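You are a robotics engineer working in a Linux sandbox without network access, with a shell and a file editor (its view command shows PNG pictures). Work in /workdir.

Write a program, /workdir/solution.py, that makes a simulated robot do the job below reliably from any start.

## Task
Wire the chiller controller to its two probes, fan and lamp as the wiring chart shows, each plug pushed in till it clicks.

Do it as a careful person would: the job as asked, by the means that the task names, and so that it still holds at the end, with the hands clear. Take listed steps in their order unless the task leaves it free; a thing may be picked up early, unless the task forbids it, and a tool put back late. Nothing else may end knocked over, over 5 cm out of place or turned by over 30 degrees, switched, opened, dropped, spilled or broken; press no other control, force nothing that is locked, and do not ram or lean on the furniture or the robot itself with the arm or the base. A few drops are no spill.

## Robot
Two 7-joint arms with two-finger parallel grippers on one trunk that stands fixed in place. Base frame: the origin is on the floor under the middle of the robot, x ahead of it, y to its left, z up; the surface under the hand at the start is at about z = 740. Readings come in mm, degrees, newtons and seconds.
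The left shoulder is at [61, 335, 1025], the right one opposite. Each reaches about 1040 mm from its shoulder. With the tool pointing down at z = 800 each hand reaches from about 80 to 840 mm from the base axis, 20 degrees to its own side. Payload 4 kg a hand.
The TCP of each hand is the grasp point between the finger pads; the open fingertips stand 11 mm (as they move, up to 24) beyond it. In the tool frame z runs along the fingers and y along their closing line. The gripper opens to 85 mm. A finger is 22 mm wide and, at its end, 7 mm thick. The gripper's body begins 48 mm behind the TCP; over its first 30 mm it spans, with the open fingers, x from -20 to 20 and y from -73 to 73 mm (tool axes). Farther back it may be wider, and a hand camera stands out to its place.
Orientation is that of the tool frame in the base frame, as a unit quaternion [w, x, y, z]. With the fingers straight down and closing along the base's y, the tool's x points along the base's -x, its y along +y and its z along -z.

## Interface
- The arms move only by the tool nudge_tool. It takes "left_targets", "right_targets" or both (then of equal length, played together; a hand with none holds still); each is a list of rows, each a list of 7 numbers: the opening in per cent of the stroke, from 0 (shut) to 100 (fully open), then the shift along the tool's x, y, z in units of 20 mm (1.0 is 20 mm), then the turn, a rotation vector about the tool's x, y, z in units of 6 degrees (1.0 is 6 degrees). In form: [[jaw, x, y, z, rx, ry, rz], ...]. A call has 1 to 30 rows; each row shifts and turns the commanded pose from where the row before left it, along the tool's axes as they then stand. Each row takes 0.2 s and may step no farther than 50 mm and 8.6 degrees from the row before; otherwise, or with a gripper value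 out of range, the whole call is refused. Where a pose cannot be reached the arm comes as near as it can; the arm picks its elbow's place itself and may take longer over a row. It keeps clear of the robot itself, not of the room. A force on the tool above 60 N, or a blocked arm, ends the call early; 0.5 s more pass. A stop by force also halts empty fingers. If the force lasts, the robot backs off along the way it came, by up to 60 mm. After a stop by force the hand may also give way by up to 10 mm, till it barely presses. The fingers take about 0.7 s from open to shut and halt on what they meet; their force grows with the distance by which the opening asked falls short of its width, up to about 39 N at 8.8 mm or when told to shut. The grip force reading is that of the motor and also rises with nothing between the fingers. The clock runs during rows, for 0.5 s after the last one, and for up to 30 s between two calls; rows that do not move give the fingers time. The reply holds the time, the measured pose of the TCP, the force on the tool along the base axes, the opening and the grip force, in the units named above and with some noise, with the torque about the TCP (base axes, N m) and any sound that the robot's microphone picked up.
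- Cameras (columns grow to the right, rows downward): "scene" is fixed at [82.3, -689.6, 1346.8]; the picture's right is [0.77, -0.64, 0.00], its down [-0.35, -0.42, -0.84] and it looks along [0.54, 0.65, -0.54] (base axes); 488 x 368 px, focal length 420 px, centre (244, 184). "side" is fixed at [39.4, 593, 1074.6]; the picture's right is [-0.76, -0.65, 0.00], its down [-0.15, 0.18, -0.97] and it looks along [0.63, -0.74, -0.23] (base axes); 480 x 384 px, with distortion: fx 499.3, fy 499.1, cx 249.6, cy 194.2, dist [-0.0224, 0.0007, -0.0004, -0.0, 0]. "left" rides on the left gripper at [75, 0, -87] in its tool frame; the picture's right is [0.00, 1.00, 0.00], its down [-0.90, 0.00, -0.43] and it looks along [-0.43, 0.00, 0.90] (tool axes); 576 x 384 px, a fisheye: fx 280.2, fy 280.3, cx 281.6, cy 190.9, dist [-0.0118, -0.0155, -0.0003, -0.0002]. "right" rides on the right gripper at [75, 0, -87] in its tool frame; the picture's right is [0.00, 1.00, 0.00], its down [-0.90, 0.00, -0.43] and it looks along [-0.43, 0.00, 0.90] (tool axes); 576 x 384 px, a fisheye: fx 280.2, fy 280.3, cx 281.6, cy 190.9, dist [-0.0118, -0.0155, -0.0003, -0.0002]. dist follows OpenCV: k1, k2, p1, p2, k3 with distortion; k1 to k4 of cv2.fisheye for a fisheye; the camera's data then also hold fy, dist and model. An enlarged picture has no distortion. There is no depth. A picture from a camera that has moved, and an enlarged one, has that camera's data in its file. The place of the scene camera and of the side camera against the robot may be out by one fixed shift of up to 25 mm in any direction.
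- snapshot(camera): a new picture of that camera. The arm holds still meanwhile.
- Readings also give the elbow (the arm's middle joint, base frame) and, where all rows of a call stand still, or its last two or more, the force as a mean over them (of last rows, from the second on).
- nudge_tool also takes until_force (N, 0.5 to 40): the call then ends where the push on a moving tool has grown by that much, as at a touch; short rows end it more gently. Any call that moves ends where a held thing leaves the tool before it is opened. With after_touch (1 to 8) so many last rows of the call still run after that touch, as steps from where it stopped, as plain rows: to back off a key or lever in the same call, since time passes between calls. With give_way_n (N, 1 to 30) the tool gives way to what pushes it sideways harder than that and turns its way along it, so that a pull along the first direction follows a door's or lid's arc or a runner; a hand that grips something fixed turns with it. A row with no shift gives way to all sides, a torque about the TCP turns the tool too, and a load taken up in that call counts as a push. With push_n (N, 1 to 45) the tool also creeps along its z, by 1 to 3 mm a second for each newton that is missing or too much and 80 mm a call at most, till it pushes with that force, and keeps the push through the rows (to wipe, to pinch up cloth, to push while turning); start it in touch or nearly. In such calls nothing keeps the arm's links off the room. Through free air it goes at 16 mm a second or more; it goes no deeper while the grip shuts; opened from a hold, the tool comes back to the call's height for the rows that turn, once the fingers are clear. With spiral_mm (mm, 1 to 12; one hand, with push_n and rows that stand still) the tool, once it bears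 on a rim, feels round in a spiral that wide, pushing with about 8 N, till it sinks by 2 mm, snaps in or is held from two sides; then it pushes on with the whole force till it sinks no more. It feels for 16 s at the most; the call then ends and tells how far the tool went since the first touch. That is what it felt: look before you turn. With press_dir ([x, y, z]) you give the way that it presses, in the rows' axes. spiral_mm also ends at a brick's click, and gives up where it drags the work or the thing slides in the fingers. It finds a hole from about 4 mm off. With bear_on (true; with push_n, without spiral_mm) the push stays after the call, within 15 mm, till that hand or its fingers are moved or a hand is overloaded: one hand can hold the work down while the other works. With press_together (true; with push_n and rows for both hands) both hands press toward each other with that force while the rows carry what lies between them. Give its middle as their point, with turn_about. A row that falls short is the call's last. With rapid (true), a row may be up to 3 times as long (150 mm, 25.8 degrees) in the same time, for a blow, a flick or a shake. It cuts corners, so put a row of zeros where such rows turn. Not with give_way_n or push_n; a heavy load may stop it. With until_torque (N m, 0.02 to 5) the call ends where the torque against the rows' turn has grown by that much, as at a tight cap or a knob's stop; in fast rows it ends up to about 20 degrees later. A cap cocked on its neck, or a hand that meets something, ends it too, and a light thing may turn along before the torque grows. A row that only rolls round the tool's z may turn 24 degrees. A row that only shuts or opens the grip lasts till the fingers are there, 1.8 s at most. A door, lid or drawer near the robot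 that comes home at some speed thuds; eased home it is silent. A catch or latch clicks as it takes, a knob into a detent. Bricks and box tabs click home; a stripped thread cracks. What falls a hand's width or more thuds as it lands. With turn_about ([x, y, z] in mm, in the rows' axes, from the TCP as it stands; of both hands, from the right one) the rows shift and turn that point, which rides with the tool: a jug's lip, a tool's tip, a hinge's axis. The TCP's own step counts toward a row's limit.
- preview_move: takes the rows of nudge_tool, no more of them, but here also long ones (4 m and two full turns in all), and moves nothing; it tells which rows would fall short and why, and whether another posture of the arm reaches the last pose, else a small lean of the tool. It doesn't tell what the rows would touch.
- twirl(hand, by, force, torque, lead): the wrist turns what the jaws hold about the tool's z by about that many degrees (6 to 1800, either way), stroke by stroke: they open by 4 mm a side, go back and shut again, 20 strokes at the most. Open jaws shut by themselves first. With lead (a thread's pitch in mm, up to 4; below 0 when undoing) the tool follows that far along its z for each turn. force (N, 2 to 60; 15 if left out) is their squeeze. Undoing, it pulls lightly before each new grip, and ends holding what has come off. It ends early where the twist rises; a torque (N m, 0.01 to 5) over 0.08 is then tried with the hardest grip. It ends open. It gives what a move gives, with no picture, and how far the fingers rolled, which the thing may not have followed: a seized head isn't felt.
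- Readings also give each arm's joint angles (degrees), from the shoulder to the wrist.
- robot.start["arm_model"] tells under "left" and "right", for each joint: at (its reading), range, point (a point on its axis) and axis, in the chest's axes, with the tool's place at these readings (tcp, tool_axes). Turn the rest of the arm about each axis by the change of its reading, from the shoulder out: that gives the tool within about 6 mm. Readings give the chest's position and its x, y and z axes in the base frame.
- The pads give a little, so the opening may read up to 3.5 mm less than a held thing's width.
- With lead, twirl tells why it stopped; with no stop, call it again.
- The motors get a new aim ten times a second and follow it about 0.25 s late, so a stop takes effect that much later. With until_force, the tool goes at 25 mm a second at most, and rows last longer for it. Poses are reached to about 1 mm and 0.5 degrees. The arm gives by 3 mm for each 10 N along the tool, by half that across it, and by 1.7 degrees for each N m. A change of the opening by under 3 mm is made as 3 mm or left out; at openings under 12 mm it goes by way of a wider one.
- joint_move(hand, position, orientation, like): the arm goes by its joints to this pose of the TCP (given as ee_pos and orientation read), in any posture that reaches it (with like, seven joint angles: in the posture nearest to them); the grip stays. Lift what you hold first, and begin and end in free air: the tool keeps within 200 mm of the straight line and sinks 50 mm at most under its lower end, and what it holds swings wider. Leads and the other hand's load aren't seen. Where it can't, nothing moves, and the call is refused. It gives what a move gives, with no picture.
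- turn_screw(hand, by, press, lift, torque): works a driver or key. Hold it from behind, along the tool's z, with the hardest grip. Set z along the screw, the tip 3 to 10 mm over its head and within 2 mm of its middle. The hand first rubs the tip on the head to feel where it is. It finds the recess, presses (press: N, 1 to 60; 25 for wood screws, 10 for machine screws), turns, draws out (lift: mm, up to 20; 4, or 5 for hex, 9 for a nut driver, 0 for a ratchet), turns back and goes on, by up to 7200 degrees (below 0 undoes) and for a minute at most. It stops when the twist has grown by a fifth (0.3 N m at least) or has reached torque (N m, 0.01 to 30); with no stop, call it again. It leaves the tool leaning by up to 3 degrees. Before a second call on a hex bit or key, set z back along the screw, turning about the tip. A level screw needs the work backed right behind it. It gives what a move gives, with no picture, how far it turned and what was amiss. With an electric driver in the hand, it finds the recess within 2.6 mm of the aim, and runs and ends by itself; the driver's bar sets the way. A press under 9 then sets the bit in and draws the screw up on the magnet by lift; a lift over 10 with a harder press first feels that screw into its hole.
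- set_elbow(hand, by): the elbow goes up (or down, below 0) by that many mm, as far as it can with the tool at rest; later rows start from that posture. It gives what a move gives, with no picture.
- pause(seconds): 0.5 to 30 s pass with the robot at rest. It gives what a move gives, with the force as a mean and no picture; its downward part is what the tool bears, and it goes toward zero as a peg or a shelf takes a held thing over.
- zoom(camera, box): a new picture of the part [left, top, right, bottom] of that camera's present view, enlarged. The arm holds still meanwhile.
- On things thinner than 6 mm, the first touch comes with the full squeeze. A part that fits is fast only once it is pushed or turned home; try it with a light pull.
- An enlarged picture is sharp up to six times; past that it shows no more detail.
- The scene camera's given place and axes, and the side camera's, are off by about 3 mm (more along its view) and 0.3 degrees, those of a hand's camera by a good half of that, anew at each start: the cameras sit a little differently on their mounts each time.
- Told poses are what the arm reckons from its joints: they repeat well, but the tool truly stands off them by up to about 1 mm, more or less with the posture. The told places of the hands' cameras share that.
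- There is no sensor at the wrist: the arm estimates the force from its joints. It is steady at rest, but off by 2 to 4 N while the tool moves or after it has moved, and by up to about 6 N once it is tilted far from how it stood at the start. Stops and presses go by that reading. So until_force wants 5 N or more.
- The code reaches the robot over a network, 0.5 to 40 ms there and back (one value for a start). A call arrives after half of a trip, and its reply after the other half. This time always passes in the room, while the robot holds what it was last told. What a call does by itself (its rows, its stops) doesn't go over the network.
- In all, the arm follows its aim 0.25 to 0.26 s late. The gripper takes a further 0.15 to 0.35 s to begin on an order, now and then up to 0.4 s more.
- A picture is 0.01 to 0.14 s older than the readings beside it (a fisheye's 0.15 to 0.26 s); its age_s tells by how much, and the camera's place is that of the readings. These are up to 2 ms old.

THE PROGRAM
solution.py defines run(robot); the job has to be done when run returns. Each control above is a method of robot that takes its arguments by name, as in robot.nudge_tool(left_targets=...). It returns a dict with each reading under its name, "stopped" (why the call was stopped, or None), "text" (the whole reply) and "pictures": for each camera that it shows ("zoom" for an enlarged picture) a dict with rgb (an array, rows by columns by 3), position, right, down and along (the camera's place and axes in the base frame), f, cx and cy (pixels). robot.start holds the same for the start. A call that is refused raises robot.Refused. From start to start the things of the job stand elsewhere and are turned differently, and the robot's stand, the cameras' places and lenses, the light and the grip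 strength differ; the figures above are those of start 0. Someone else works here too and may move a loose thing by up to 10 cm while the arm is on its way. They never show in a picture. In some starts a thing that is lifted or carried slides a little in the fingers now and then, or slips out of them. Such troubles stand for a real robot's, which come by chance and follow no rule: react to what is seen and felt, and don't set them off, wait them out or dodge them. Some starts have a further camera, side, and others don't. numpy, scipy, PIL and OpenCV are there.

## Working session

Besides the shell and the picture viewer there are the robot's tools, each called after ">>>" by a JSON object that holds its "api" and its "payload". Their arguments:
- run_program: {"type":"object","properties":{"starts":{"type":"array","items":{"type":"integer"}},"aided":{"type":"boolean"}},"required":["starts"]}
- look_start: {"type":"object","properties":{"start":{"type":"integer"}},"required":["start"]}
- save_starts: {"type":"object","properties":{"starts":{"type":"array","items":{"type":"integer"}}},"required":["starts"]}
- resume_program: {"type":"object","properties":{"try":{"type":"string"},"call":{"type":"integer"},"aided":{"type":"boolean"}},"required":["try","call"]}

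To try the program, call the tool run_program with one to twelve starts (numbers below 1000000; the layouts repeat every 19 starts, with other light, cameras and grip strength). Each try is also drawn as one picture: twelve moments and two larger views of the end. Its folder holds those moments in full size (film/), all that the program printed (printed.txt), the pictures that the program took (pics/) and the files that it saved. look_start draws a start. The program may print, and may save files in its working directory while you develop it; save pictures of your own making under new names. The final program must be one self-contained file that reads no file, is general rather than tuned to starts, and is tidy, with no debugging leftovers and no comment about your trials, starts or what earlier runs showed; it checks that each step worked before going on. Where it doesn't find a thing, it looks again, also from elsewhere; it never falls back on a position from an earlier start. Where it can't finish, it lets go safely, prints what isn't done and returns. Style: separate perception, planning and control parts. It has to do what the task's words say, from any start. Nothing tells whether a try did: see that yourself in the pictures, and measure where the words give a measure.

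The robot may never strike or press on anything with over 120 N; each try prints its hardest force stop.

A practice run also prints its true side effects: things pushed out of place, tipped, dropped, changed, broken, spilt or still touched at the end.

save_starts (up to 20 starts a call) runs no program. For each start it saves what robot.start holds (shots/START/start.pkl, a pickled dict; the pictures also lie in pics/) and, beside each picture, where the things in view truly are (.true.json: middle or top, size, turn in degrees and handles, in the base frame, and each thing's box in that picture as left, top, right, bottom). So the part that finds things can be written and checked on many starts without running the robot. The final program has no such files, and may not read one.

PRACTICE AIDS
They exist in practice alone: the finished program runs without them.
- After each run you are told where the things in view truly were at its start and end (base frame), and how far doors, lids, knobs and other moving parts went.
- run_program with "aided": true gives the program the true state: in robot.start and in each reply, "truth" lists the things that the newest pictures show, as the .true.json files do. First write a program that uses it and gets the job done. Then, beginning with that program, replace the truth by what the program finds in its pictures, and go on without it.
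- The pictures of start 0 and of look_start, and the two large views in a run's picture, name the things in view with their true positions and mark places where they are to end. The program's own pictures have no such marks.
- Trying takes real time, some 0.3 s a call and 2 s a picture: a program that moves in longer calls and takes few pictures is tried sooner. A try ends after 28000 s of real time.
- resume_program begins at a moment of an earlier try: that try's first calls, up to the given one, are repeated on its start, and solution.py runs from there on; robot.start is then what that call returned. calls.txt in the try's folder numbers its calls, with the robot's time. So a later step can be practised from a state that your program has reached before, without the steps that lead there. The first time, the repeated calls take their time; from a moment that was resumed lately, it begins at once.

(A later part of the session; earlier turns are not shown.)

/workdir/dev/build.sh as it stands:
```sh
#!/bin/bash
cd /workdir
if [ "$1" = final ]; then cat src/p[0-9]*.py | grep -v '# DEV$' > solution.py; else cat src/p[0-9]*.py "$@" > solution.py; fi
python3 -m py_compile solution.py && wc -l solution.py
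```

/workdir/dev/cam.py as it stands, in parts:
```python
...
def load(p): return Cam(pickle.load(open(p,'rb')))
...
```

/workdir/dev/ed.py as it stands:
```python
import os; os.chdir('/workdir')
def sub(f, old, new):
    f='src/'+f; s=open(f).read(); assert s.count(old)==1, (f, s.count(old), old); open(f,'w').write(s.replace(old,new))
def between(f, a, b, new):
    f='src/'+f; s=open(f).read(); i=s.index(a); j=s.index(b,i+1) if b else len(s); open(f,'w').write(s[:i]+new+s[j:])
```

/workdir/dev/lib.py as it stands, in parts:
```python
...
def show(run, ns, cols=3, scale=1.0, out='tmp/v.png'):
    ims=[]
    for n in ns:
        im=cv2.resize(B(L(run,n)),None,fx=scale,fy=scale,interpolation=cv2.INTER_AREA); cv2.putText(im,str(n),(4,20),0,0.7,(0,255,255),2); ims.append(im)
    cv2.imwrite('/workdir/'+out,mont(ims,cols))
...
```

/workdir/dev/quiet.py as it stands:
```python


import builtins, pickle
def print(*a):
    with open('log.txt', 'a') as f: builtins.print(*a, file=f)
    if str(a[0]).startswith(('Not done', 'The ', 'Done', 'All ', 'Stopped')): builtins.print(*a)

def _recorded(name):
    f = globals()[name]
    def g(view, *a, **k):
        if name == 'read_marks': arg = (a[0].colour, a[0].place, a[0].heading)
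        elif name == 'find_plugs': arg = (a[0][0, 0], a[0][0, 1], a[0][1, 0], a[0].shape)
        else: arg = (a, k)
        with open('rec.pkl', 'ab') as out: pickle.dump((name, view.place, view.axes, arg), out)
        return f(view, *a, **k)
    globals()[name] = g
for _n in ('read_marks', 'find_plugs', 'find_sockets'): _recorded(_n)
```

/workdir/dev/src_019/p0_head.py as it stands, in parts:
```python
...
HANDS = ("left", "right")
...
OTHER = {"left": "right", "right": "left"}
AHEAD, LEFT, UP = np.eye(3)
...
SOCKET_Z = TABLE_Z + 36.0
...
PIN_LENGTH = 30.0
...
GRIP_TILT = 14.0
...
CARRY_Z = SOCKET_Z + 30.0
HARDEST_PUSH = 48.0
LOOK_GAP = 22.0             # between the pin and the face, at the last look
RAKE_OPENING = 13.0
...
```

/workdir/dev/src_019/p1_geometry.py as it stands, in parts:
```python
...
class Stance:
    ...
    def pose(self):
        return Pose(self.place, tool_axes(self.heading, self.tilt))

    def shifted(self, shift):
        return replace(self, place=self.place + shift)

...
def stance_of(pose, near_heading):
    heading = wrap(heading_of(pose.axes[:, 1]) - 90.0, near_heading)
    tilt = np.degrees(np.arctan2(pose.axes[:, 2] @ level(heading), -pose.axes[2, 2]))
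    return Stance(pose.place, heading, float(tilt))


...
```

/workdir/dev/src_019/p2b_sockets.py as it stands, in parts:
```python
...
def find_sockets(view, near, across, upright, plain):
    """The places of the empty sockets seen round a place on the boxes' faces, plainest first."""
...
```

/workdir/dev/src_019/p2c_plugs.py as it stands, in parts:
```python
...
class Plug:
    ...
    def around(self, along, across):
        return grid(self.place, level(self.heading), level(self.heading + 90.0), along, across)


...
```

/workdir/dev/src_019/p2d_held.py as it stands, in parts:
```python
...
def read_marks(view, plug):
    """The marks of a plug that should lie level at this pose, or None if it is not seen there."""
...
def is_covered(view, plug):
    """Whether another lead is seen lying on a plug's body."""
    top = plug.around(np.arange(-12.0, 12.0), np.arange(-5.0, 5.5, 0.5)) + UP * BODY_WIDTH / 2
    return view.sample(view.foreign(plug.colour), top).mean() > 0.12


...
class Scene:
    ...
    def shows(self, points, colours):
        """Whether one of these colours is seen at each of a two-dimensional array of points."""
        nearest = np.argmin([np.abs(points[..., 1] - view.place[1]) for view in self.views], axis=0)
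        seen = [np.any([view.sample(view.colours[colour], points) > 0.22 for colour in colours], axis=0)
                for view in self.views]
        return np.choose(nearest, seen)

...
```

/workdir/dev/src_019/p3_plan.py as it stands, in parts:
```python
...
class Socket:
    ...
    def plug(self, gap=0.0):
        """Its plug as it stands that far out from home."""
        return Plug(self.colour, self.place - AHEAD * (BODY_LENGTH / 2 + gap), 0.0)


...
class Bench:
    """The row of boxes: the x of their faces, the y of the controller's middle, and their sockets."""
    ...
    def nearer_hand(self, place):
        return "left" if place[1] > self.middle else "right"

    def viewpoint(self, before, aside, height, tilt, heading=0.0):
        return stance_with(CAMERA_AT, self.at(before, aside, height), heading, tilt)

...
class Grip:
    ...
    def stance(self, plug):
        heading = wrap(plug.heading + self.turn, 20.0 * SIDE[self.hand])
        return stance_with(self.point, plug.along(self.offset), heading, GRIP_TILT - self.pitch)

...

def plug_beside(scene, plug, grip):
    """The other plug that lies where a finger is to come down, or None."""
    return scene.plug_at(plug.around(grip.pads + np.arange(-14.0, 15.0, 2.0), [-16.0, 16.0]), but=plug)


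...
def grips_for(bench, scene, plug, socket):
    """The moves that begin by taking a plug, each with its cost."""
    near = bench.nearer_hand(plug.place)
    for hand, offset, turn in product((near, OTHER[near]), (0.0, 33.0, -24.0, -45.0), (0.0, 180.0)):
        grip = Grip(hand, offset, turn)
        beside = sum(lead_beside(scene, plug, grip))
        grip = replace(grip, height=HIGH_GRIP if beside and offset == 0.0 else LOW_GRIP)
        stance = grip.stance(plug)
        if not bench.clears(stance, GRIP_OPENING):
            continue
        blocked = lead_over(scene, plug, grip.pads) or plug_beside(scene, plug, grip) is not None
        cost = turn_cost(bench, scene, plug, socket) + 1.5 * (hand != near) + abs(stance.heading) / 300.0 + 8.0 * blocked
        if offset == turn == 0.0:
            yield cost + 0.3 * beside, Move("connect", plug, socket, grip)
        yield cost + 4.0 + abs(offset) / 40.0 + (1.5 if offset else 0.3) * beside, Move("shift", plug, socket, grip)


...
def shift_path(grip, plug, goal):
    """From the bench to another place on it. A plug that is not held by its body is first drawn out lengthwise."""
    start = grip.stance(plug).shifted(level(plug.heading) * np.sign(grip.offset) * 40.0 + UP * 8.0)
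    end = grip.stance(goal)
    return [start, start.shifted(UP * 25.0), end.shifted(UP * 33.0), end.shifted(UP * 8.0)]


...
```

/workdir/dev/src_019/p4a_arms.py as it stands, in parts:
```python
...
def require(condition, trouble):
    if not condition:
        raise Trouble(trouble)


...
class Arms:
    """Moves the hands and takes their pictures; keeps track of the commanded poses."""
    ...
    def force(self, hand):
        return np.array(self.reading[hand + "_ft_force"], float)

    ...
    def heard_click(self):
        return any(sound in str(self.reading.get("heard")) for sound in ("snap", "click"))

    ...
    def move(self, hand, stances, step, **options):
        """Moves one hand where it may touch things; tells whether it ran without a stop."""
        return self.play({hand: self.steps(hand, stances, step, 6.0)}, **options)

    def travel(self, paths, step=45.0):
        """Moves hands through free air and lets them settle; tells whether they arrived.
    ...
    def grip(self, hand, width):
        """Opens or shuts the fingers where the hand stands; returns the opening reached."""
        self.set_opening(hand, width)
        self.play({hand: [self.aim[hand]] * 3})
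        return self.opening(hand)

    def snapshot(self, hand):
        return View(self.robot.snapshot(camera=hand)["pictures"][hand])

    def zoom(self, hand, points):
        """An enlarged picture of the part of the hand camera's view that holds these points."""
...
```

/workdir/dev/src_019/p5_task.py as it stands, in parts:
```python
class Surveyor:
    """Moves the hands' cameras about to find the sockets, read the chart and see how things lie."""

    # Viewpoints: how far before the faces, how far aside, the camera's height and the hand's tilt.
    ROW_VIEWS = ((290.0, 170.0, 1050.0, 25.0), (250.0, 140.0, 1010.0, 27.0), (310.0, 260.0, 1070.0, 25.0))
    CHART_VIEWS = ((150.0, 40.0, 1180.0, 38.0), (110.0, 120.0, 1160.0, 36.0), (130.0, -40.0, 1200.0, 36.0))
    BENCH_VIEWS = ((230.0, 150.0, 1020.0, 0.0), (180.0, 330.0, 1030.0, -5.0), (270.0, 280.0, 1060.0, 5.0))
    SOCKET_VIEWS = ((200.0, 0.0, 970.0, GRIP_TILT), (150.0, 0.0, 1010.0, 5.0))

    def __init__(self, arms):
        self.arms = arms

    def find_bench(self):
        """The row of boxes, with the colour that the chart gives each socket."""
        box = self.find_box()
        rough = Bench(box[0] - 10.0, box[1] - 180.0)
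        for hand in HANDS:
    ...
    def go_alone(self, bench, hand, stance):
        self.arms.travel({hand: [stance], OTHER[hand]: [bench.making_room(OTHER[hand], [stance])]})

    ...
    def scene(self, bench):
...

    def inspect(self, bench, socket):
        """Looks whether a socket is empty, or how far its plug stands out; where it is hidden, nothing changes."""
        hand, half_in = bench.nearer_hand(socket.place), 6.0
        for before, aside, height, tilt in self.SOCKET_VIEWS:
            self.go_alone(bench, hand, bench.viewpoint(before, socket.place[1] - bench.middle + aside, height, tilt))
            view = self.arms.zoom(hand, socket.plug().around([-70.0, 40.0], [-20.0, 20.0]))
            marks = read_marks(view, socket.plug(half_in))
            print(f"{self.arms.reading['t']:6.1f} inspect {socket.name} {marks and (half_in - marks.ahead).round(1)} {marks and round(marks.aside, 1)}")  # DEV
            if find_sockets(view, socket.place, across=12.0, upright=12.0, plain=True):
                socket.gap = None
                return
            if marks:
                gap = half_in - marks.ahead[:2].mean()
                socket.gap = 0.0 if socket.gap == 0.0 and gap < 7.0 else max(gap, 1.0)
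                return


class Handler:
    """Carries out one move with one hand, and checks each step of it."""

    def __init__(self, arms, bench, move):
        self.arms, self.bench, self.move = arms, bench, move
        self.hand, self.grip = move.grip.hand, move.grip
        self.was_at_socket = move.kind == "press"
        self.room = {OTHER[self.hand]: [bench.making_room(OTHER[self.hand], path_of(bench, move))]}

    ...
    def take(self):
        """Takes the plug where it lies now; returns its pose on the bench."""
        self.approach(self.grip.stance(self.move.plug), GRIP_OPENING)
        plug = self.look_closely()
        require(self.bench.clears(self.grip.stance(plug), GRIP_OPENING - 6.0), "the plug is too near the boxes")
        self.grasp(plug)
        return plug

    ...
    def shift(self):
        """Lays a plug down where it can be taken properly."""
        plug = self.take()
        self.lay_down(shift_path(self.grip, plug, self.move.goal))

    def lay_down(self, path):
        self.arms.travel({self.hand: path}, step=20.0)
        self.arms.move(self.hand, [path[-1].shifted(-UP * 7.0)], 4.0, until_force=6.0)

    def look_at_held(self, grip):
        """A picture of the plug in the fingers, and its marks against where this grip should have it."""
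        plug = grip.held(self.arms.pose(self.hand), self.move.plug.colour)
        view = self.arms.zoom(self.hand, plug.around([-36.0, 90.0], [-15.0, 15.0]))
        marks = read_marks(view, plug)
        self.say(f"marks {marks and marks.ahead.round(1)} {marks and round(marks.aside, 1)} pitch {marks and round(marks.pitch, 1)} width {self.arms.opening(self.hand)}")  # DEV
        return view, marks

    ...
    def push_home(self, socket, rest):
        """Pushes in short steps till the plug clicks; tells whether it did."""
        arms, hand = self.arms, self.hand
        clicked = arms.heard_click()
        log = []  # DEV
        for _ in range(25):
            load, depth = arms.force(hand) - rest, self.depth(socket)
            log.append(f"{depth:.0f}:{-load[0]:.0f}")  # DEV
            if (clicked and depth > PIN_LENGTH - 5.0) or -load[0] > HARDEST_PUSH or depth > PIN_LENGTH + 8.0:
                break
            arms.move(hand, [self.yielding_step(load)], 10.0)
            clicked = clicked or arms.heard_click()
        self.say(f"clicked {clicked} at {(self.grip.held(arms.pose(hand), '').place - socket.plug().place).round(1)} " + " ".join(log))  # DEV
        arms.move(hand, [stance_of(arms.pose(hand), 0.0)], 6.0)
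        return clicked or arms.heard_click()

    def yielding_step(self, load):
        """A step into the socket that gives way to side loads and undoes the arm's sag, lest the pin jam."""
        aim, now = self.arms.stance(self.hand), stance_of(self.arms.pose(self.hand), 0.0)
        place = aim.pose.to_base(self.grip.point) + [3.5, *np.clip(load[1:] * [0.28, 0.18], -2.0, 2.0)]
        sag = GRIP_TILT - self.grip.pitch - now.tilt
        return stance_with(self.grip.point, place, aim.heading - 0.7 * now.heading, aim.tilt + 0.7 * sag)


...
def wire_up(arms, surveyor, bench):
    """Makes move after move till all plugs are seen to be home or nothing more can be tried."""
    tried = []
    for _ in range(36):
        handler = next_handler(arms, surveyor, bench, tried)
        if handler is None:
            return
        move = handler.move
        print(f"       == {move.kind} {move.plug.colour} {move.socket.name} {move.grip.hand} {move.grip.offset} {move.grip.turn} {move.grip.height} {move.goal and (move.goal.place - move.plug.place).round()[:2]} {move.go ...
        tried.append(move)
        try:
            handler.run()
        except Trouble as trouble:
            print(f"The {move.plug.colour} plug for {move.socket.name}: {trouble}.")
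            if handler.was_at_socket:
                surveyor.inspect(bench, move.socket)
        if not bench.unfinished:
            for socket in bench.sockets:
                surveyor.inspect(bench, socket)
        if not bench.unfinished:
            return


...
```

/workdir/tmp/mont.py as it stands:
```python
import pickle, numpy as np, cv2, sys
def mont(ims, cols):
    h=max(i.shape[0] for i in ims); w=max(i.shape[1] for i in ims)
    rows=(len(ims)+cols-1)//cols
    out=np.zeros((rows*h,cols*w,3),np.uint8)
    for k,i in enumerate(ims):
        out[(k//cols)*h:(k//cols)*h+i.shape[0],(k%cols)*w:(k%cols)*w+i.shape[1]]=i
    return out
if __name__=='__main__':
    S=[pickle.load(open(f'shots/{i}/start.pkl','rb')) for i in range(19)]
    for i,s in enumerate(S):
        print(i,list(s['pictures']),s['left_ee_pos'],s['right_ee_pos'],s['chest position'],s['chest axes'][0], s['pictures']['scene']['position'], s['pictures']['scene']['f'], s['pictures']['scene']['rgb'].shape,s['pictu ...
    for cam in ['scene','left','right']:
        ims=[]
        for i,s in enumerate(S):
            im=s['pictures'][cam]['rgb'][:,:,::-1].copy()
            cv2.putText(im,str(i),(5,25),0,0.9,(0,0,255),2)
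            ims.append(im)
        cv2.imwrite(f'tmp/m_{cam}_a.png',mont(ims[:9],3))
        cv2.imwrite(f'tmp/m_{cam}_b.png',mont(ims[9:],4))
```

```bash
cd /workdir && sed -n '/ 17[0-9]\.[0-9] see/,$p' runs/019_start54/log.txt | cut -c1-200 | grep -v joints; grep -n "missed\|preview\|==\|see" runs/019_start45/log.txt | cut -c1-260 | tail -32
```

```text
 171.2 see y(123,-220,-78) y(98,260,90) b(168,-183,-84)
       == connect yellow SHELF LAMP right 0.0 0.0 2.6 None None
 175.4    close look [ 0.6 -0.2] -1.6
 179.7    width 14.0 off [-0.2  0.2  0.2] F [-0.4  0.4  0.8]
 179.7    marks [-3.1  0.3  1.3] 0.4 pitch 6.6 width 14.0
 185.0    marks [-1.5 -0.9  1.6] 0.8 pitch 5.0 width 14.0
 185.0    holes [array([0.2, 1.8])] slide [ 1.6 -1.2  0.4]
 188.0    entered -0.0 F [-14.4  -1.5   4.9]
 192.1    spiral 15.4 at [-14.6   0.2   1.1] stopped in row 2 (right hand): it sank and bears again, or is held from two sides; the commanded pose is now the measured one
 196.5    clicked True at [-1.7  0.1  0.4] 15:-0 15:7 16:10 18:16 21:15 26:12 28:15
 202.4 see y(91,153,91) b(169,-183,-84)
       == connect yellow PORT 3 left 0.0 0.0 2.6 None None
 206.9    close look [0.1 2.9] -1.7
 211.1    width 14.0 off [-0.   0.2 -0.1] F [1.4 0.4 0.6]
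 211.1    marks [-1.2 -1.2 -1.4] -1.6 pitch 0.0 width 14.0
 216.5    marks [-1.6 -1.2 -1.4] -0.7 pitch 0.0 width 14.0
 216.5    holes [array([0.4, 0.2])] slide [-0.4  0.   0. ]
 219.5    entered 7.9 F [-0.5 -1.7  0.2]
 225.4    clicked True at [-1.2  0.   0.3] 8:0 10:1 12:6 16:4 18:7 19:10 20:16 26:12 29:12
 231.7 see b(168,-185,-80)
   preview: right hand would fall short: row 3, 4, 5, 6, 8 (row 3: joint 6, 7 at its end (1 is at the shoulder); short by 85.0 mm and 2.0 degrees; another posture of the arm reaches the last pose)
       == shift blue PORT 4 left 0.0 180.0 5.6 [-29.  16.] 0
 236.5    close look [3.  1.3] -0.8
   STOP 240.9 stopped in row 3 (left hand): the held thing left the tool; the commanded pose is now the measured one [array([ 404., -143.,  772.])]
 240.9    width 13.6 off [ 4.   0.9 -0. ] F [3.3 0.2 0.6]
   missed ['left'] []
 252.0 see b(200,-171,-73)
       == shift blue PORT 4 right -45.0 0.0 2.6 [ 3. 96.] 0
 256.1    close look [ 2.1 -3.2] -3.4
 260.5    width 2.8 off [ 0.4 -0.1  0.3] F [ 0.1 -0.3 -0.3]
 270.5 see b(200,-70,-60)
       == connect blue PORT 4 right 0.0 0.0 2.6 None None
 274.3    close look [ 2.1 -3.4] 0.0
 278.6    width 14.0 off [ 0.2  0.4 -0.4] F [-0.5  0.8 -0.4]
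 278.6    marks [-0.5  0.1  0.8] 0.6 pitch 0.0 width 14.0
 282.9    marks [0.2 0.9 1.8] 1.2 pitch 0.0 width 14.0
 282.9    holes [array([ 0.7, -0.3])] slide [0.8 0.8 1. ]
 285.9    entered 7.6 F [-0.8  0.9 -0.3]
 291.7    clicked True at [-0.8  0.6 -0.3] 8:1 10:3 13:4 17:4 18:8 19:11 23:10 25:10 29:9
 297.6 inspect AIR PROBE [-0.5 -1.  -0.6] 0.3
 299.1 inspect COIL PROBE [-1.1 -1.4 -9. ] 0.1
 300.6 inspect PORT 1 [-0.5 -1.  -0.8] -0.0
 301.9 inspect PORT 2 [-2.1 -2.6 -3. ] -0.9
 304.6 inspect PORT 3 [3.1 2.4 2.2] 1.2
 305.8 inspect PORT 4 [1.9 1.4 1.4] -0.2
 307.4 inspect CASE FAN None None
 308.9 inspect SHELF LAMP [3.1 2.6 2.8] 1.2
 312.3 see r(57,-169,23)
       == connect red CASE FAN right 0.0 0.0 2.6 None None
 315.2    close look [-0.1  1. ] 1.6
 319.3    width 14.0 off [ 0.6 -0.2 -0.3] F [-1.7  0.9 -0.3]
 319.3    marks [1.1 1.5 0.6] 1.3 pitch 0.0 width 14.0
 322.5    marks [1.2 1.7 1. ] 1.3 pitch 0.0 width 14.0
 322.5    holes [array([1.2, 0.9])] slide [0.2 0.2 0.4]
 325.5    entered 8.3 F [-1.3  1.1  1.3]
 332.2    clicked True at [ 0.8  0.6 -1.3] 8:1 10:3 12:9 14:10 18:8 18:16 20:16 25:13 29:13 31:15
 338.1 inspect AIR PROBE [-0.5 -1.  -0.8] 0.8
 339.6 inspect COIL PROBE [-0.9 -1.4 -8.8] 0.1
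 341.1 inspect PORT 1 [-0.7 -1.2 -1.2] -0.9
 342.4 inspect PORT 2 [0.3 0.  0.2] -0.8
 345.0 inspect PORT 3 [3.5 3.  3. ] 1.0
 346.3 inspect PORT 4 [2.7 2.4 2.6] -1.1
 347.8 inspect CASE FAN [2.1 1.6 1.8] 0.4
 349.2 inspect SHELF LAMP [1.7 1.4 1.2] 2.1
Done: all eight plugs are home.
3:  26.1 see r(122,192,94) r(91,-300,-85) y(146,-319,-92) y(73,142,112) g(205,-246,-89) g(226,248,92) b(152,296,92) b(150,-198,-88)
4:       == rake yellow PORT 3 left 0.0 0.0 2.6 [-24.   0.] 0
8:  40.5 see r(129,192,92) r(92,-298,-86) y(147,-317,-92) y(101,145,115) g(226,248,91) g(206,-244,-88) b(153,296,92) b(152,-197,-90)
9:       == connect red CASE FAN right 0.0 0.0 2.6 None None
18:  68.1 see r(127,189,108) y(100,168,96) y(147,-322,-93) g(226,248,91) g(206,-247,-88) b(152,296,92) b(152,-200,-96)
19:       == connect yellow SHELF LAMP right 0.0 0.0 2.6 None None
28:  95.7 see r(127,194,98) y(103,130,82) g(226,248,92) g(206,-246,-89) b(152,296,91) b(151,-199,-87)
29:       == connect red PORT 1 left 0.0 0.0 2.6 None None
38: 124.2 see y(104,131,82) g(227,248,91) g(205,-246,-89) b(152,-198,-79) b(154,296,90)
39:       == connect yellow PORT 3 left 0.0 0.0 2.6 None None
48: 153.5 see g(205,-246,-88) g(226,249,93) b(153,295,88) b(158,-199,-80)
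49:       == connect blue COIL PROBE left 0.0 0.0 2.6 None None
53:   missed ['left'] ['left hand out of reach, approached as far as the arm can: row 15 (row 15: joint 1, 4, 7 at its end (1 is at the shoulder); short by 3.0 mm and 5.0 degrees)']
58:   missed ['left'] ['left hand out of reach, approached as far as the arm can: row 2 (row 2: joint 3, 7 at its end (1 is at the shoulder); short by 35.0 mm and 4.0 degrees)']
59:   missed ['left'] ['left hand out of reach, approached as far as the arm can: row 2 (row 2: joint 3, 7 at its end (1 is at the shoulder); short by 24.0 mm and 2.0 degrees)']
61: 188.9 see g(205,-246,-88) g(226,248,95) b(163,-194,-82)
62:       == connect blue PORT 4 right 0.0 0.0 5.6 None None
71: 216.4 see g(225,248,93) g(206,-247,-87)
72:   preview: left hand would fall short: row 3, 4, 5, 6, 7, 8, 9, 10, 11, 12 (row 3: joint 4 at its end (1 is at the shoulder); short by 46.0 mm and 0.0 degrees; another posture of the arm reaches the last pose)
73:       == connect green PORT 2 right 0.0 0.0 2.6 None None
82: 246.1 see g(229,246,58)
83:   preview: left hand would fall short: row 2, 3, 4, 5, 6, 7 (row 2: joint 4 at its end (1 is at the shoulder); short by 6.0 mm and 2.0 degrees; another posture of the arm reaches the last pose)
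84:   preview: right hand would fall short: row 7, 8, 9, 10 (row 7: joint 4 at its end (1 is at the shoulder); short by 30.0 mm and 0.0 degrees; no clear posture reaches the last pose from here; it does with the tool turned by [29.0, 0.0, 7.0] degrees about th
85:   preview: left hand would fall short: row 2, 3, 4, 5, 6, 7 (row 2: joint 4 at its end (1 is at the shoulder); short by 6.0 mm and 2.0 degrees; another posture of the arm reaches the last pose)
86:   preview: left hand would fall short: row 3, 4, 5, 6, 7, 8, 9 (row 3: the arm would meet the robot's body; short by 25.0 mm and 20.0 degrees; another posture of the arm reaches the last pose)
87:   preview: left hand would fall short: row 2, 3, 4, 5, 6, 7 (row 2: joint 4 at its end (1 is at the shoulder); short by 9.0 mm and 3.0 degrees; another posture of the arm reaches the last pose)
88:   preview: left hand would fall short: row 3, 4, 5, 6, 7, 8, 9 (row 3: the arm would meet the robot's body; short by 24.0 mm and 18.0 degrees; another posture of the arm reaches the last pose)
89:   preview: left hand would fall short: row 2, 3, 4, 5, 6, 7 (row 2: joint 4 at its end (1 is at the shoulder); short by 10.0 mm and 3.0 degrees; another posture of the arm reaches the last pose)
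90:   preview: left hand would fall short: row 3, 4, 5, 6, 7, 8, 9 (row 3: the arm would meet the robot's body; short by 20.0 mm and 15.0 degrees; another posture of the arm reaches the last pose)
91:       == shift green AIR PROBE right 0.0 0.0 2.6 [ 128. -144.] 0
95: 265.5 see g(99,104,25)
96:       == connect green AIR PROBE left 0.0 0.0 2.6 None None
```

```bash
cd /workdir && ls runs/019_start54 runs/019_start54/film; sed -n '160,250p' runs/019_start54/calls.txt | cut -c1-150 | awk '$0 ~ /snapshot|zoom/' | tr '\n' ';' | cut -c1-1500; ls runs/019_start54/pics | grep png | tail -42 | tr '\n' ' '
```

```text
runs/019_start54:
calls.txt
film
film.png
log.txt
pics
printed.txt
rec.pkl
solution.py

runs/019_start54/film:
00_0s.png
01_19s.png
02_46s.png
03_70s.png
04_89s.png
05_117s.png
06_140s.png
07_175s.png
08_207s.png
09_243s.png
10_302s.png
11_351s.png
174 202.4 s snapshot;175 202.5 s snapshot;178 207.0 s snapshot;182 211.1 s zoom;184 216.6 s zoom;199 231.7 s snapshot;200 231.8 s snapshot;204 236.5 s snapshot;214 252.1 s snapshot;215 252.1 s snapshot;218 256.2 s snapshot;227 270.6 s snapshot;228 270.6 s snapshot;231 274.4 s snapshot;235 278.6 s zoom;237 282.9 s zoom;
172_left.png 173_right.png 177_right.png 181_zoom.png 184_zoom.png 200_left.png 201_right.png 205_left.png 209_zoom.png 211_zoom.png 228_left.png 229_right.png 233_left.png 244_left.png 245_right.png 249_right.png 259_left.png 260_right.png 263_right.png 267_zoom.png 269_zoom.png 285_zoom.png 287_zoom.png 289_zoom.png 292_zoom.png 294_zoom.png 296_zoom.png 298_zoom.png 300_zoom.png 303_left.png 304_right.png 307_right.png 312_zoom.png 314_zoom.png 331_zoom.png 333_zoom.png 335_zoom.png 337_zoom.png 339_zoom.png 341_zoom.png 343_zoom.png 345_zoom.png 
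```

```bash
cd /workdir && cat > tmp/t.py <<'E'
exec(open('dev/lib.py').read())
show('019_start54',[173,201,229,233,245,260],cols=2,scale=1.3)
E
python3 tmp/t.py; sed -n '200,214p' runs/019_start54/calls.txt | cut -c1-200
```

```text
200 231.8 s snapshot
201 232.5 s preview_move
202 232.6 s preview_move
203 236.5 s nudge_tool
204 236.5 s snapshot
205 237.7 s nudge_tool
206 239.1 s nudge_tool
207 240.9 s nudge_tool
208 243.3 s nudge_tool
209 244.2 s nudge_tool
210 245.2 s nudge_tool
211 246.8 s nudge_tool
212 248.7 s nudge_tool
213 252.0 s nudge_tool
214 252.1 s snapshot
```

View /workdir/tmp/v.png

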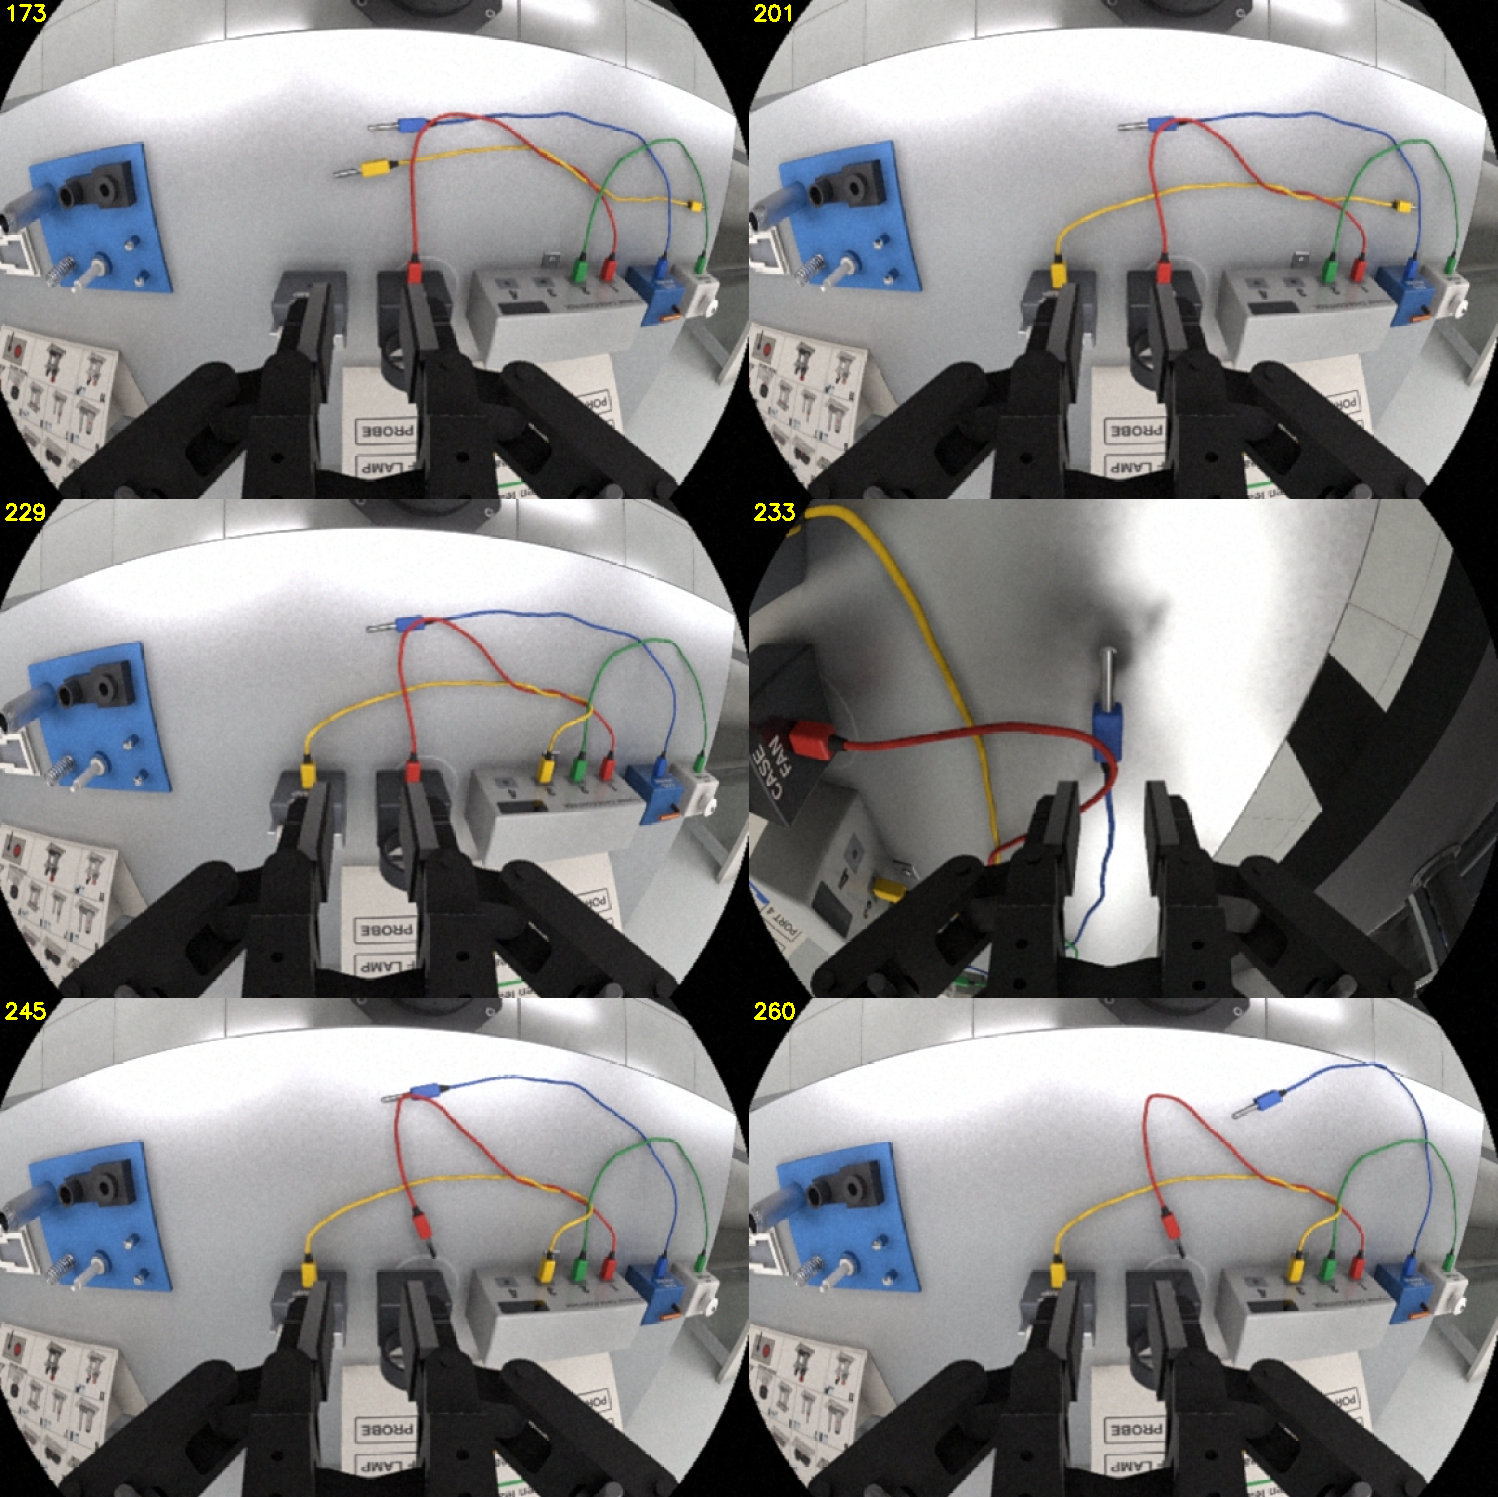

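```bash
cd /workdir && sed -n '184,199p' runs/019_start54/calls.txt | tr '\n' ';'; cat > solution.py <<'E'
def run(robot):
    robot.snapshot(camera="left")
E
```

```text
184 216.6 s zoom;185 218.0 s nudge_tool;186 219.5 s nudge_tool;187 220.3 s nudge_tool;188 221.0 s nudge_tool;189 221.7 s nudge_tool;190 222.5 s nudge_tool;191 223.2 s nudge_tool;192 223.9 s nudge_tool;193 224.7 s nudge_tool;194 225.4 s nudge_tool;195 226.3 s nudge_tool;196 227.8 s nudge_tool;197 229.6 s nudge_tool;198 231.7 s nudge_tool;199 231.7 s snapshot;
```

>>> {"api": "resume_program", "payload": {"try": "019_start54", "call": 199}}

```text
start 54: the program ran to its end; ended at 232 s after 1 calls; force stops 0; side effects: none; picture: runs/020_start54/film.png
truly, at the start (base frame, mm): green lead middle [348.0, 96.0, 743.0]; green plug middle [338.0, 353.0, 747.0], turned -94.0 degrees; green plug middle [358.0, -161.0, 747.0], turned -95.0 degrees; blue lead middle [387.0, 107.0, 743.0]; blue plug middle [374.0, 363.0, 747.0], turned -104.0 degrees; blue plug middle [399.0, -150.0, 747.0], turned -82.0 degrees; red lead middle [468.0, -66.0, 743.0]; red plug middle [444.0, 190.0, 747.0], turned -90.0 degrees; red plug middle [492.0, -322.0, 747.0], turned -81.0 degrees; yellow lead middle [498.0, 66.0, 744.0]; yellow plug middle [531.0, 320.0, 747.0], turned 63.0 degrees; yellow plug middle [449.0, -187.0, 747.0], turned -105.0 degrees
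truly, at the end (base frame, mm): green lead middle [435.0, 203.0, 756.0]; green plug middle [558.0, 340.0, 776.0], turned 74.0 degrees; green plug middle [558.0, 74.0, 776.0], turned 152.0 degrees; blue lead middle [408.0, 95.0, 753.0]; blue plug middle [559.0, 230.0, 776.0], turned 71.0 degrees; blue plug middle [399.0, -146.0, 747.0], turned -166.0 degrees; red lead middle [455.0, -39.0, 758.0]; red plug middle [559.0, 122.0, 776.0], turned -45.0 degrees; red plug middle [558.0, -130.0, 776.0], turned 115.0 degrees; yellow lead middle [477.0, -61.0, 756.0]; yellow plug middle [557.0, 26.0, 776.0], turned 126.0 degrees; yellow plug middle [559.0, -240.0, 776.0], turned -106.0 degrees; valve ball middle [518.0, -470.0, 766.0], turned 90.0 degrees; valve ball middle [568.0, -470.0, 766.0], turned 90.0 degrees; valve body middle [443.0, -509.0, 768.0], turned -90.0 degrees
```

```bash
cd /workdir && cat > tmp/exp.py <<'E'

def run(robot):
    arms = Arms(robot); hand = "left"
    arms.jaw[hand] = 0.0
    x0 = arms.pose(hand).place[0]
    out = []
    for step in (2.0, 2.0, 2.0, 2.0, 2.0):
        arms.move(hand, [arms.stance(hand).shifted(AHEAD * step)], 10.0)
        out.append(f"{arms.pose(hand).place[0] - x0:.1f}:{-arms.force(hand)[0]:.0f}{'*' if arms.heard_click() else ''}")
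    print(*out)
    arms.move(hand, [stance_of(arms.pose(hand), 0.0)], 6.0)
    arms.grip(hand, 24.0)
    s = arms.stance(hand)
    arms.travel({hand: [s.shifted(-s.pose.axes[:, 2] * 60.0)]})
E
cat src/p[0-9]*.py tmp/exp.py > solution.py
```

```text
(no output)
```

>>> {"api": "resume_program", "payload": {"try": "019_start54", "call": 195}}

```text
start 54: the program ran to its end; ended at 234 s after 8 calls; force stops 0; side effects: none; picture: runs/021_start54/film.png
truly, at the start (base frame, mm): green lead middle [348.0, 96.0, 743.0]; green plug middle [338.0, 353.0, 747.0], turned -94.0 degrees; green plug middle [358.0, -161.0, 747.0], turned -95.0 degrees; blue lead middle [387.0, 107.0, 743.0]; blue plug middle [374.0, 363.0, 747.0], turned -104.0 degrees; blue plug middle [399.0, -150.0, 747.0], turned -82.0 degrees; red lead middle [468.0, -66.0, 743.0]; red plug middle [444.0, 190.0, 747.0], turned -90.0 degrees; red plug middle [492.0, -322.0, 747.0], turned -81.0 degrees; yellow lead middle [498.0, 66.0, 744.0]; yellow plug middle [531.0, 320.0, 747.0], turned 63.0 degrees; yellow plug middle [449.0, -187.0, 747.0], turned -105.0 degrees
truly, at the end (base frame, mm): green lead middle [435.0, 203.0, 756.0]; green plug middle [558.0, 340.0, 776.0], turned 74.0 degrees; green plug middle [558.0, 74.0, 776.0], turned 152.0 degrees; blue lead middle [408.0, 95.0, 753.0]; blue plug middle [559.0, 230.0, 776.0], turned 70.0 degrees; blue plug middle [399.0, -146.0, 747.0], turned -166.0 degrees; red lead middle [455.0, -39.0, 758.0]; red plug middle [559.0, 122.0, 776.0], turned -45.0 degrees; red plug middle [558.0, -130.0, 776.0], turned 114.0 degrees; yellow lead middle [477.0, -61.0, 756.0]; yellow plug middle [559.0, 26.0, 776.0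], turned 148.0 degrees; yellow plug middle [559.0, -240.0, 776.0], turned -113.0 degrees; wiring chart middle [807.0, -1.0, 873.0], turned -89.0 degrees; valve ball middle [518.0, -470.0, 766.0], turned 90.0 degrees; valve body middle [443.0, -509.0, 768.0], turned -90.0 degrees; valve ball middle [568.0, -470.0, 766.0], turned 90.0 degrees
0.0:5 0.1:8 0.2:12 1.3:12 1.7:16
```

```bash
cd /workdir && cat > tmp/t.py <<'E'
import glob,re,numpy as np
dev=[]
for f in sorted(glob.glob('runs/01[3-9]_*/log.txt')):
    L=[l for l in open(f) if ' inspect ' in l]
    rows=[]
    for l in L:
        m=re.search(r'inspect (.*?) \[(.*)\]',l)
        if m: rows.append((m.group(1),[float(x) for x in m.group(2).split()]))
    for names in (('AIR PROBE','COIL PROBE','PORT 1','PORT 2'),('PORT 3','PORT 4','CASE FAN','SHELF LAMP')):
        g=[(n,np.mean(v[:2]),v) for n,v in rows if n in names]
        if len(g)>=3:
            med=np.median([x[1] for x in g])
            dev+=[(x[1]-med,med,f,x[0],x[2]) for x in g]
d=np.array([x[0] for x in dev]); print(len(d),np.percentile(d,[0,1,5,50,95,99,100]).round(1), 'bias',np.percentile([x[1] for x in dev],[0,5,50,95,100]).round(1))
for x in sorted(dev,key=lambda x:-x[0])[:5]: print(x)
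E
python3 tmp/t.py
```

```text
175 [-1.5 -1.4 -1.1  0.   1.2  1.7  2. ] bias [-1.8 -1.   0.4  2.6  2.9]
(np.float64(1.9750000000000005), np.float64(1.6749999999999998), 'runs/019_start45/log.txt', 'CASE FAN', [3.7, 3.6, 4.4])
(np.float64(1.75), np.float64(-1.0), 'runs/019_start53/log.txt', 'SHELF LAMP', [0.9, 0.6, 1.0])
(np.float64(1.65), np.float64(1.4), 'runs/018_start10/log.txt', 'PORT 1', [3.3, 2.8, 3.0])
(np.float64(1.4), np.float64(2.9499999999999997), 'runs/017_start7/log.txt', 'SHELF LAMP', [4.5, 4.2, 4.8])
(np.float64(1.35), np.float64(1.6), 'runs/014_start14/log.txt', 'SHELF LAMP', [3.1, 2.8, 2.8])
```

```bash
cd /workdir && cat > tmp/e.py <<'E'
exec(open('dev/ed.py').read())
sub('p0_head.py','''HARDEST_PUSH = 48.0
''','''GRIP_OFFSETS = (0.0, 33.0, -24.0, -45.0, -70.0, -95.0)      # by its body, its pin, its sleeve or its lead
SEATING_PUSH, HARDEST_PUSH = 20.0, 48.0
''')
sub('p3_plan.py','''    for hand, offset, turn in product((near, OTHER[near]), (0.0, 33.0, -24.0, -45.0), (0.0, 180.0)):
''','''    offsets = [offset for offset in GRIP_OFFSETS if offset > -50.0 or lead_runs_straight(scene, plug, offset)]
    for hand, offset, turn in product((near, OTHER[near]), offsets, (0.0, 180.0)):
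''')
sub('p3_plan.py','''def plug_beside(''','''def lead_runs_straight(scene, plug, offset):
    """Whether a plug's own lead is still in line with it at this place along it."""
    return scene.shows(plug.around([offset], np.arange(-5.0, 6.0)) - UP * 4.0, [plug.colour]).any()


def plug_beside(''')
between('p5_task.py','    def inspect(self','class Handler','''    def gap_seen(self, bench, socket):
        """How far a socket's plug seems to stand out: infinite if the socket is empty, NaN if it is hidden."""
        hand, half_in = bench.nearer_hand(socket.place), 6.0
        for before, height, tilt in self.SOCKET_VIEWS:
            self.go_alone(bench, hand, bench.viewpoint(before, socket.place[1] - bench.middle, height, tilt))
            view = self.arms.zoom(hand, socket.plug().around([-70.0, 40.0], [-20.0, 20.0]))
            marks = read_marks(view, socket.plug(half_in))
            print(f"{self.arms.reading['t']:6.1f} inspect {socket.name} {marks and (half_in - marks.ahead).round(1)} {marks and round(marks.aside, 1)}")  # DEV
            if find_sockets(view, socket.place, across=12.0, upright=12.0, plain=True):
                return np.inf
            if marks:
                return half_in - marks.ahead[:2].mean()
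        return np.nan

    def inspect(self, bench, sockets):
        """Notes which of these sockets are empty and which of their plugs are not home.

        The plugs that one hand sees are compared with each other, as its camera's error shifts them all alike.
        """
        gaps = [self.gap_seen(bench, socket) for socket in sockets]
        usual = np.median([gap for gap in gaps if abs(gap) < 5.0] or [0.0])
        for socket, gap in zip(sockets, gaps - usual):
            if np.isinf(gap):
                socket.gap = None
            elif gap > 3.0 or (np.isfinite(gap) and socket.gap != 0.0):
                socket.gap = max(gap, 1.0)


''')
sub('p5_task.py','''    SOCKET_VIEWS = ((200.0, 0.0, 970.0, GRIP_TILT), (150.0, 0.0, 1010.0, 5.0))
''','''    SOCKET_VIEWS = ((200.0, 970.0, GRIP_TILT), (150.0, 1010.0, 5.0))    # these are in line with a socket
''')
sub('p5_task.py','''                surveyor.inspect(bench, move.socket)
        if not bench.unfinished:
            for socket in bench.sockets:
                surveyor.inspect(bench, socket)
''','''                surveyor.inspect(bench, [move.socket])
        if not bench.unfinished:
            for hand in HANDS:
                surveyor.inspect(bench, [socket for socket in bench.sockets if bench.nearer_hand(socket.place) == hand])
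''')
sub('p5_task.py','''        """Pushes in short steps till the plug clicks; tells whether it did."""
        arms, hand = self.arms, self.hand
        clicked = arms.heard_click()
''','''        """Pushes in short steps till the plug has clicked and sinks no more; tells whether it clicked."""
        arms, hand = self.arms, self.hand
        clicked, last_depth = arms.heard_click(), 0.0
''')
sub('p5_task.py','''            if (clicked and depth > PIN_LENGTH - 5.0) or -load[0] > HARDEST_PUSH or depth > PIN_LENGTH + 8.0:
                break
            arms.move(hand, [self.yielding_step(load)], 10.0)
            clicked = clicked or arms.heard_click()
''','''            seated = clicked and PIN_LENGTH - 5.0 < depth < last_depth + 1.2 and -load[0] > SEATING_PUSH
            if seated or -load[0] > HARDEST_PUSH or depth > PIN_LENGTH + 8.0:
                break
            arms.move(hand, [self.yielding_step(load)], 10.0)
            clicked, last_depth = clicked or arms.heard_click(), depth
''')
sub('p5_task.py','''        plug = self.take()
        self.lay_down(shift_path(self.grip, plug, self.move.goal))
''','''        plug = self.take()
        if self.grip.offset == self.grip.turn == 0.0:
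            require(not is_covered(self.look_at_held(self.grip)[0], plug), "another lead lies on the plug")
        self.lay_down(shift_path(self.grip, plug, self.move.goal))
''')
E
python3 tmp/e.py; grep -n "def is_covered" -A4 src/p2d_held.py
```

```text
51:def is_covered(view, plug):
52-    """Whether another lead is seen lying on a plug's body."""
53-    top = plug.around(np.arange(-12.0, 12.0), np.arange(-5.0, 5.5, 0.5)) + UP * BODY_WIDTH / 2
54-    return view.sample(view.foreign(plug.colour), top).mean() > 0.12
55-
```

```bash
cd /workdir && cat > tmp/e.py <<'E'
exec(open('dev/ed.py').read())
sub('p5_task.py','''        if self.grip.offset == self.grip.turn == 0.0:
            require(not is_covered(self.look_at_held(self.grip)[0], plug), "another lead lies on the plug")
''','''        if self.grip.offset == 0.0:
            require(not is_covered(self.arms.snapshot(self.hand), plug), "another lead lies on the plug")
''')
E
python3 tmp/e.py; cat > tmp/exp.py <<'E'

def known_bench(face, middle, filled):
    bench = Bench(face, middle)
    rows = (("AIR PROBE", 290, "green"), ("COIL PROBE", 180, "blue"), ("PORT 1", 72, "red"), ("PORT 2", 24, "green"),
            ("PORT 3", -24, "yellow"), ("PORT 4", -72, "blue"), ("CASE FAN", -180, "red"), ("SHELF LAMP", -290, "yellow"))
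    bench.sockets = [Socket(n, np.array([face, middle + v, SOCKET_Z]), c, 0.0 if f == "1" else None) for (n, v, c), f in zip(rows, filled)]
    return bench
E
cp tmp/exp.py dev/known.py; cat > tmp/exp.py <<'E'

def run(robot):
    arms = Arms(robot); surveyor = Surveyor(arms)
    arms.jaw = dict.fromkeys(HANDS, 28.0)
    bench = known_bench(563.3, 49.3, "11111011")
    arms.snapshot("left")
    robot.start["pictures"].update({h: robot.snapshot(camera=h)["pictures"][h] for h in HANDS})
    wire_up(arms, surveyor, bench)
    print("Done" if not bench.unfinished else "Not done")
E
dev/build.sh dev/quiet.py dev/known.py tmp/exp.py
```

```text
1498 solution.py
```

>>> {"api": "resume_program", "payload": {"try": "019_start54", "call": 199}}

```text
start 54: the program ran to its end; ended at 486 s after 226 calls; force stops 0; side effects: none; picture: runs/022_start54/film.png
truly, at the start (base frame, mm): green lead middle [348.0, 96.0, 743.0]; green plug middle [338.0, 353.0, 747.0], turned -94.0 degrees; green plug middle [358.0, -161.0, 747.0], turned -95.0 degrees; blue lead middle [387.0, 107.0, 743.0]; blue plug middle [374.0, 363.0, 747.0], turned -104.0 degrees; blue plug middle [399.0, -150.0, 747.0], turned -82.0 degrees; red lead middle [468.0, -66.0, 743.0]; red plug middle [444.0, 190.0, 747.0], turned -90.0 degrees; red plug middle [492.0, -322.0, 747.0], turned -81.0 degrees; yellow lead middle [498.0, 66.0, 744.0]; yellow plug middle [531.0, 320.0, 747.0], turned 63.0 degrees; yellow plug middle [449.0, -187.0, 747.0], turned -105.0 degrees
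truly, at the end (base frame, mm): green lead middle [435.0, 203.0, 756.0]; green plug middle [558.0, 340.0, 776.0], turned 75.0 degrees; green plug middle [558.0, 74.0, 776.0], turned 159.0 degrees; blue lead middle [435.0, 107.0, 758.0]; blue plug middle [559.0, 230.0, 776.0], turned 53.0 degrees; blue plug middle [559.0, -22.0, 776.0], turned 23.0 degrees; red lead middle [459.0, -43.0, 754.0]; red plug middle [559.0, 122.0, 776.0], turned -41.0 degrees; red plug middle [559.0, -130.0, 776.0], turned -48.0 degrees; yellow lead middle [474.0, -62.0, 756.0]; yellow plug middle [557.0, 26.0, 776.0], turned 119.0 degrees; yellow plug middle [559.0, -240.0, 776.0], turned -131.0 degrees; valve ball middle [518.0, -470.0, 766.0], turned 90.0 degrees; valve ball middle [568.0, -470.0, 766.0], turned 90.0 degrees; valve body middle [443.0, -509.0, 768.0], turned -90.0 degrees; pump plunger middle [553.0, -545.0, 785.0], turned 90.0 degrees
The blue plug for PORT 4: the plug is no longer where it was seen.
The blue plug for PORT 4: the plug is no longer where it was seen.
The blue plug for PORT 4: the plug is no longer where it was seen.
The blue plug for PORT 4: the plug is no longer where it was seen.
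The blue plug for PORT 4: the plug is no longer where it was seen.
The blue plug for PORT 4: the plug is no longer where it was seen.
The blue plug for PORT 4: the plug is no longer where it was seen.
The blue plug for PORT 4: the plug is no longer where it was seen.
The blue plug for PORT 4: the grip missed.
The blue plug for PORT 4: the plug is not seen between the fingers.
The blue plug for PORT 4: the plug is no longer where it was seen.
The blue plug for PORT 4: another lead lies on the plug.
The blue plug for PORT 4: another lead lies on the plug.
Done
```

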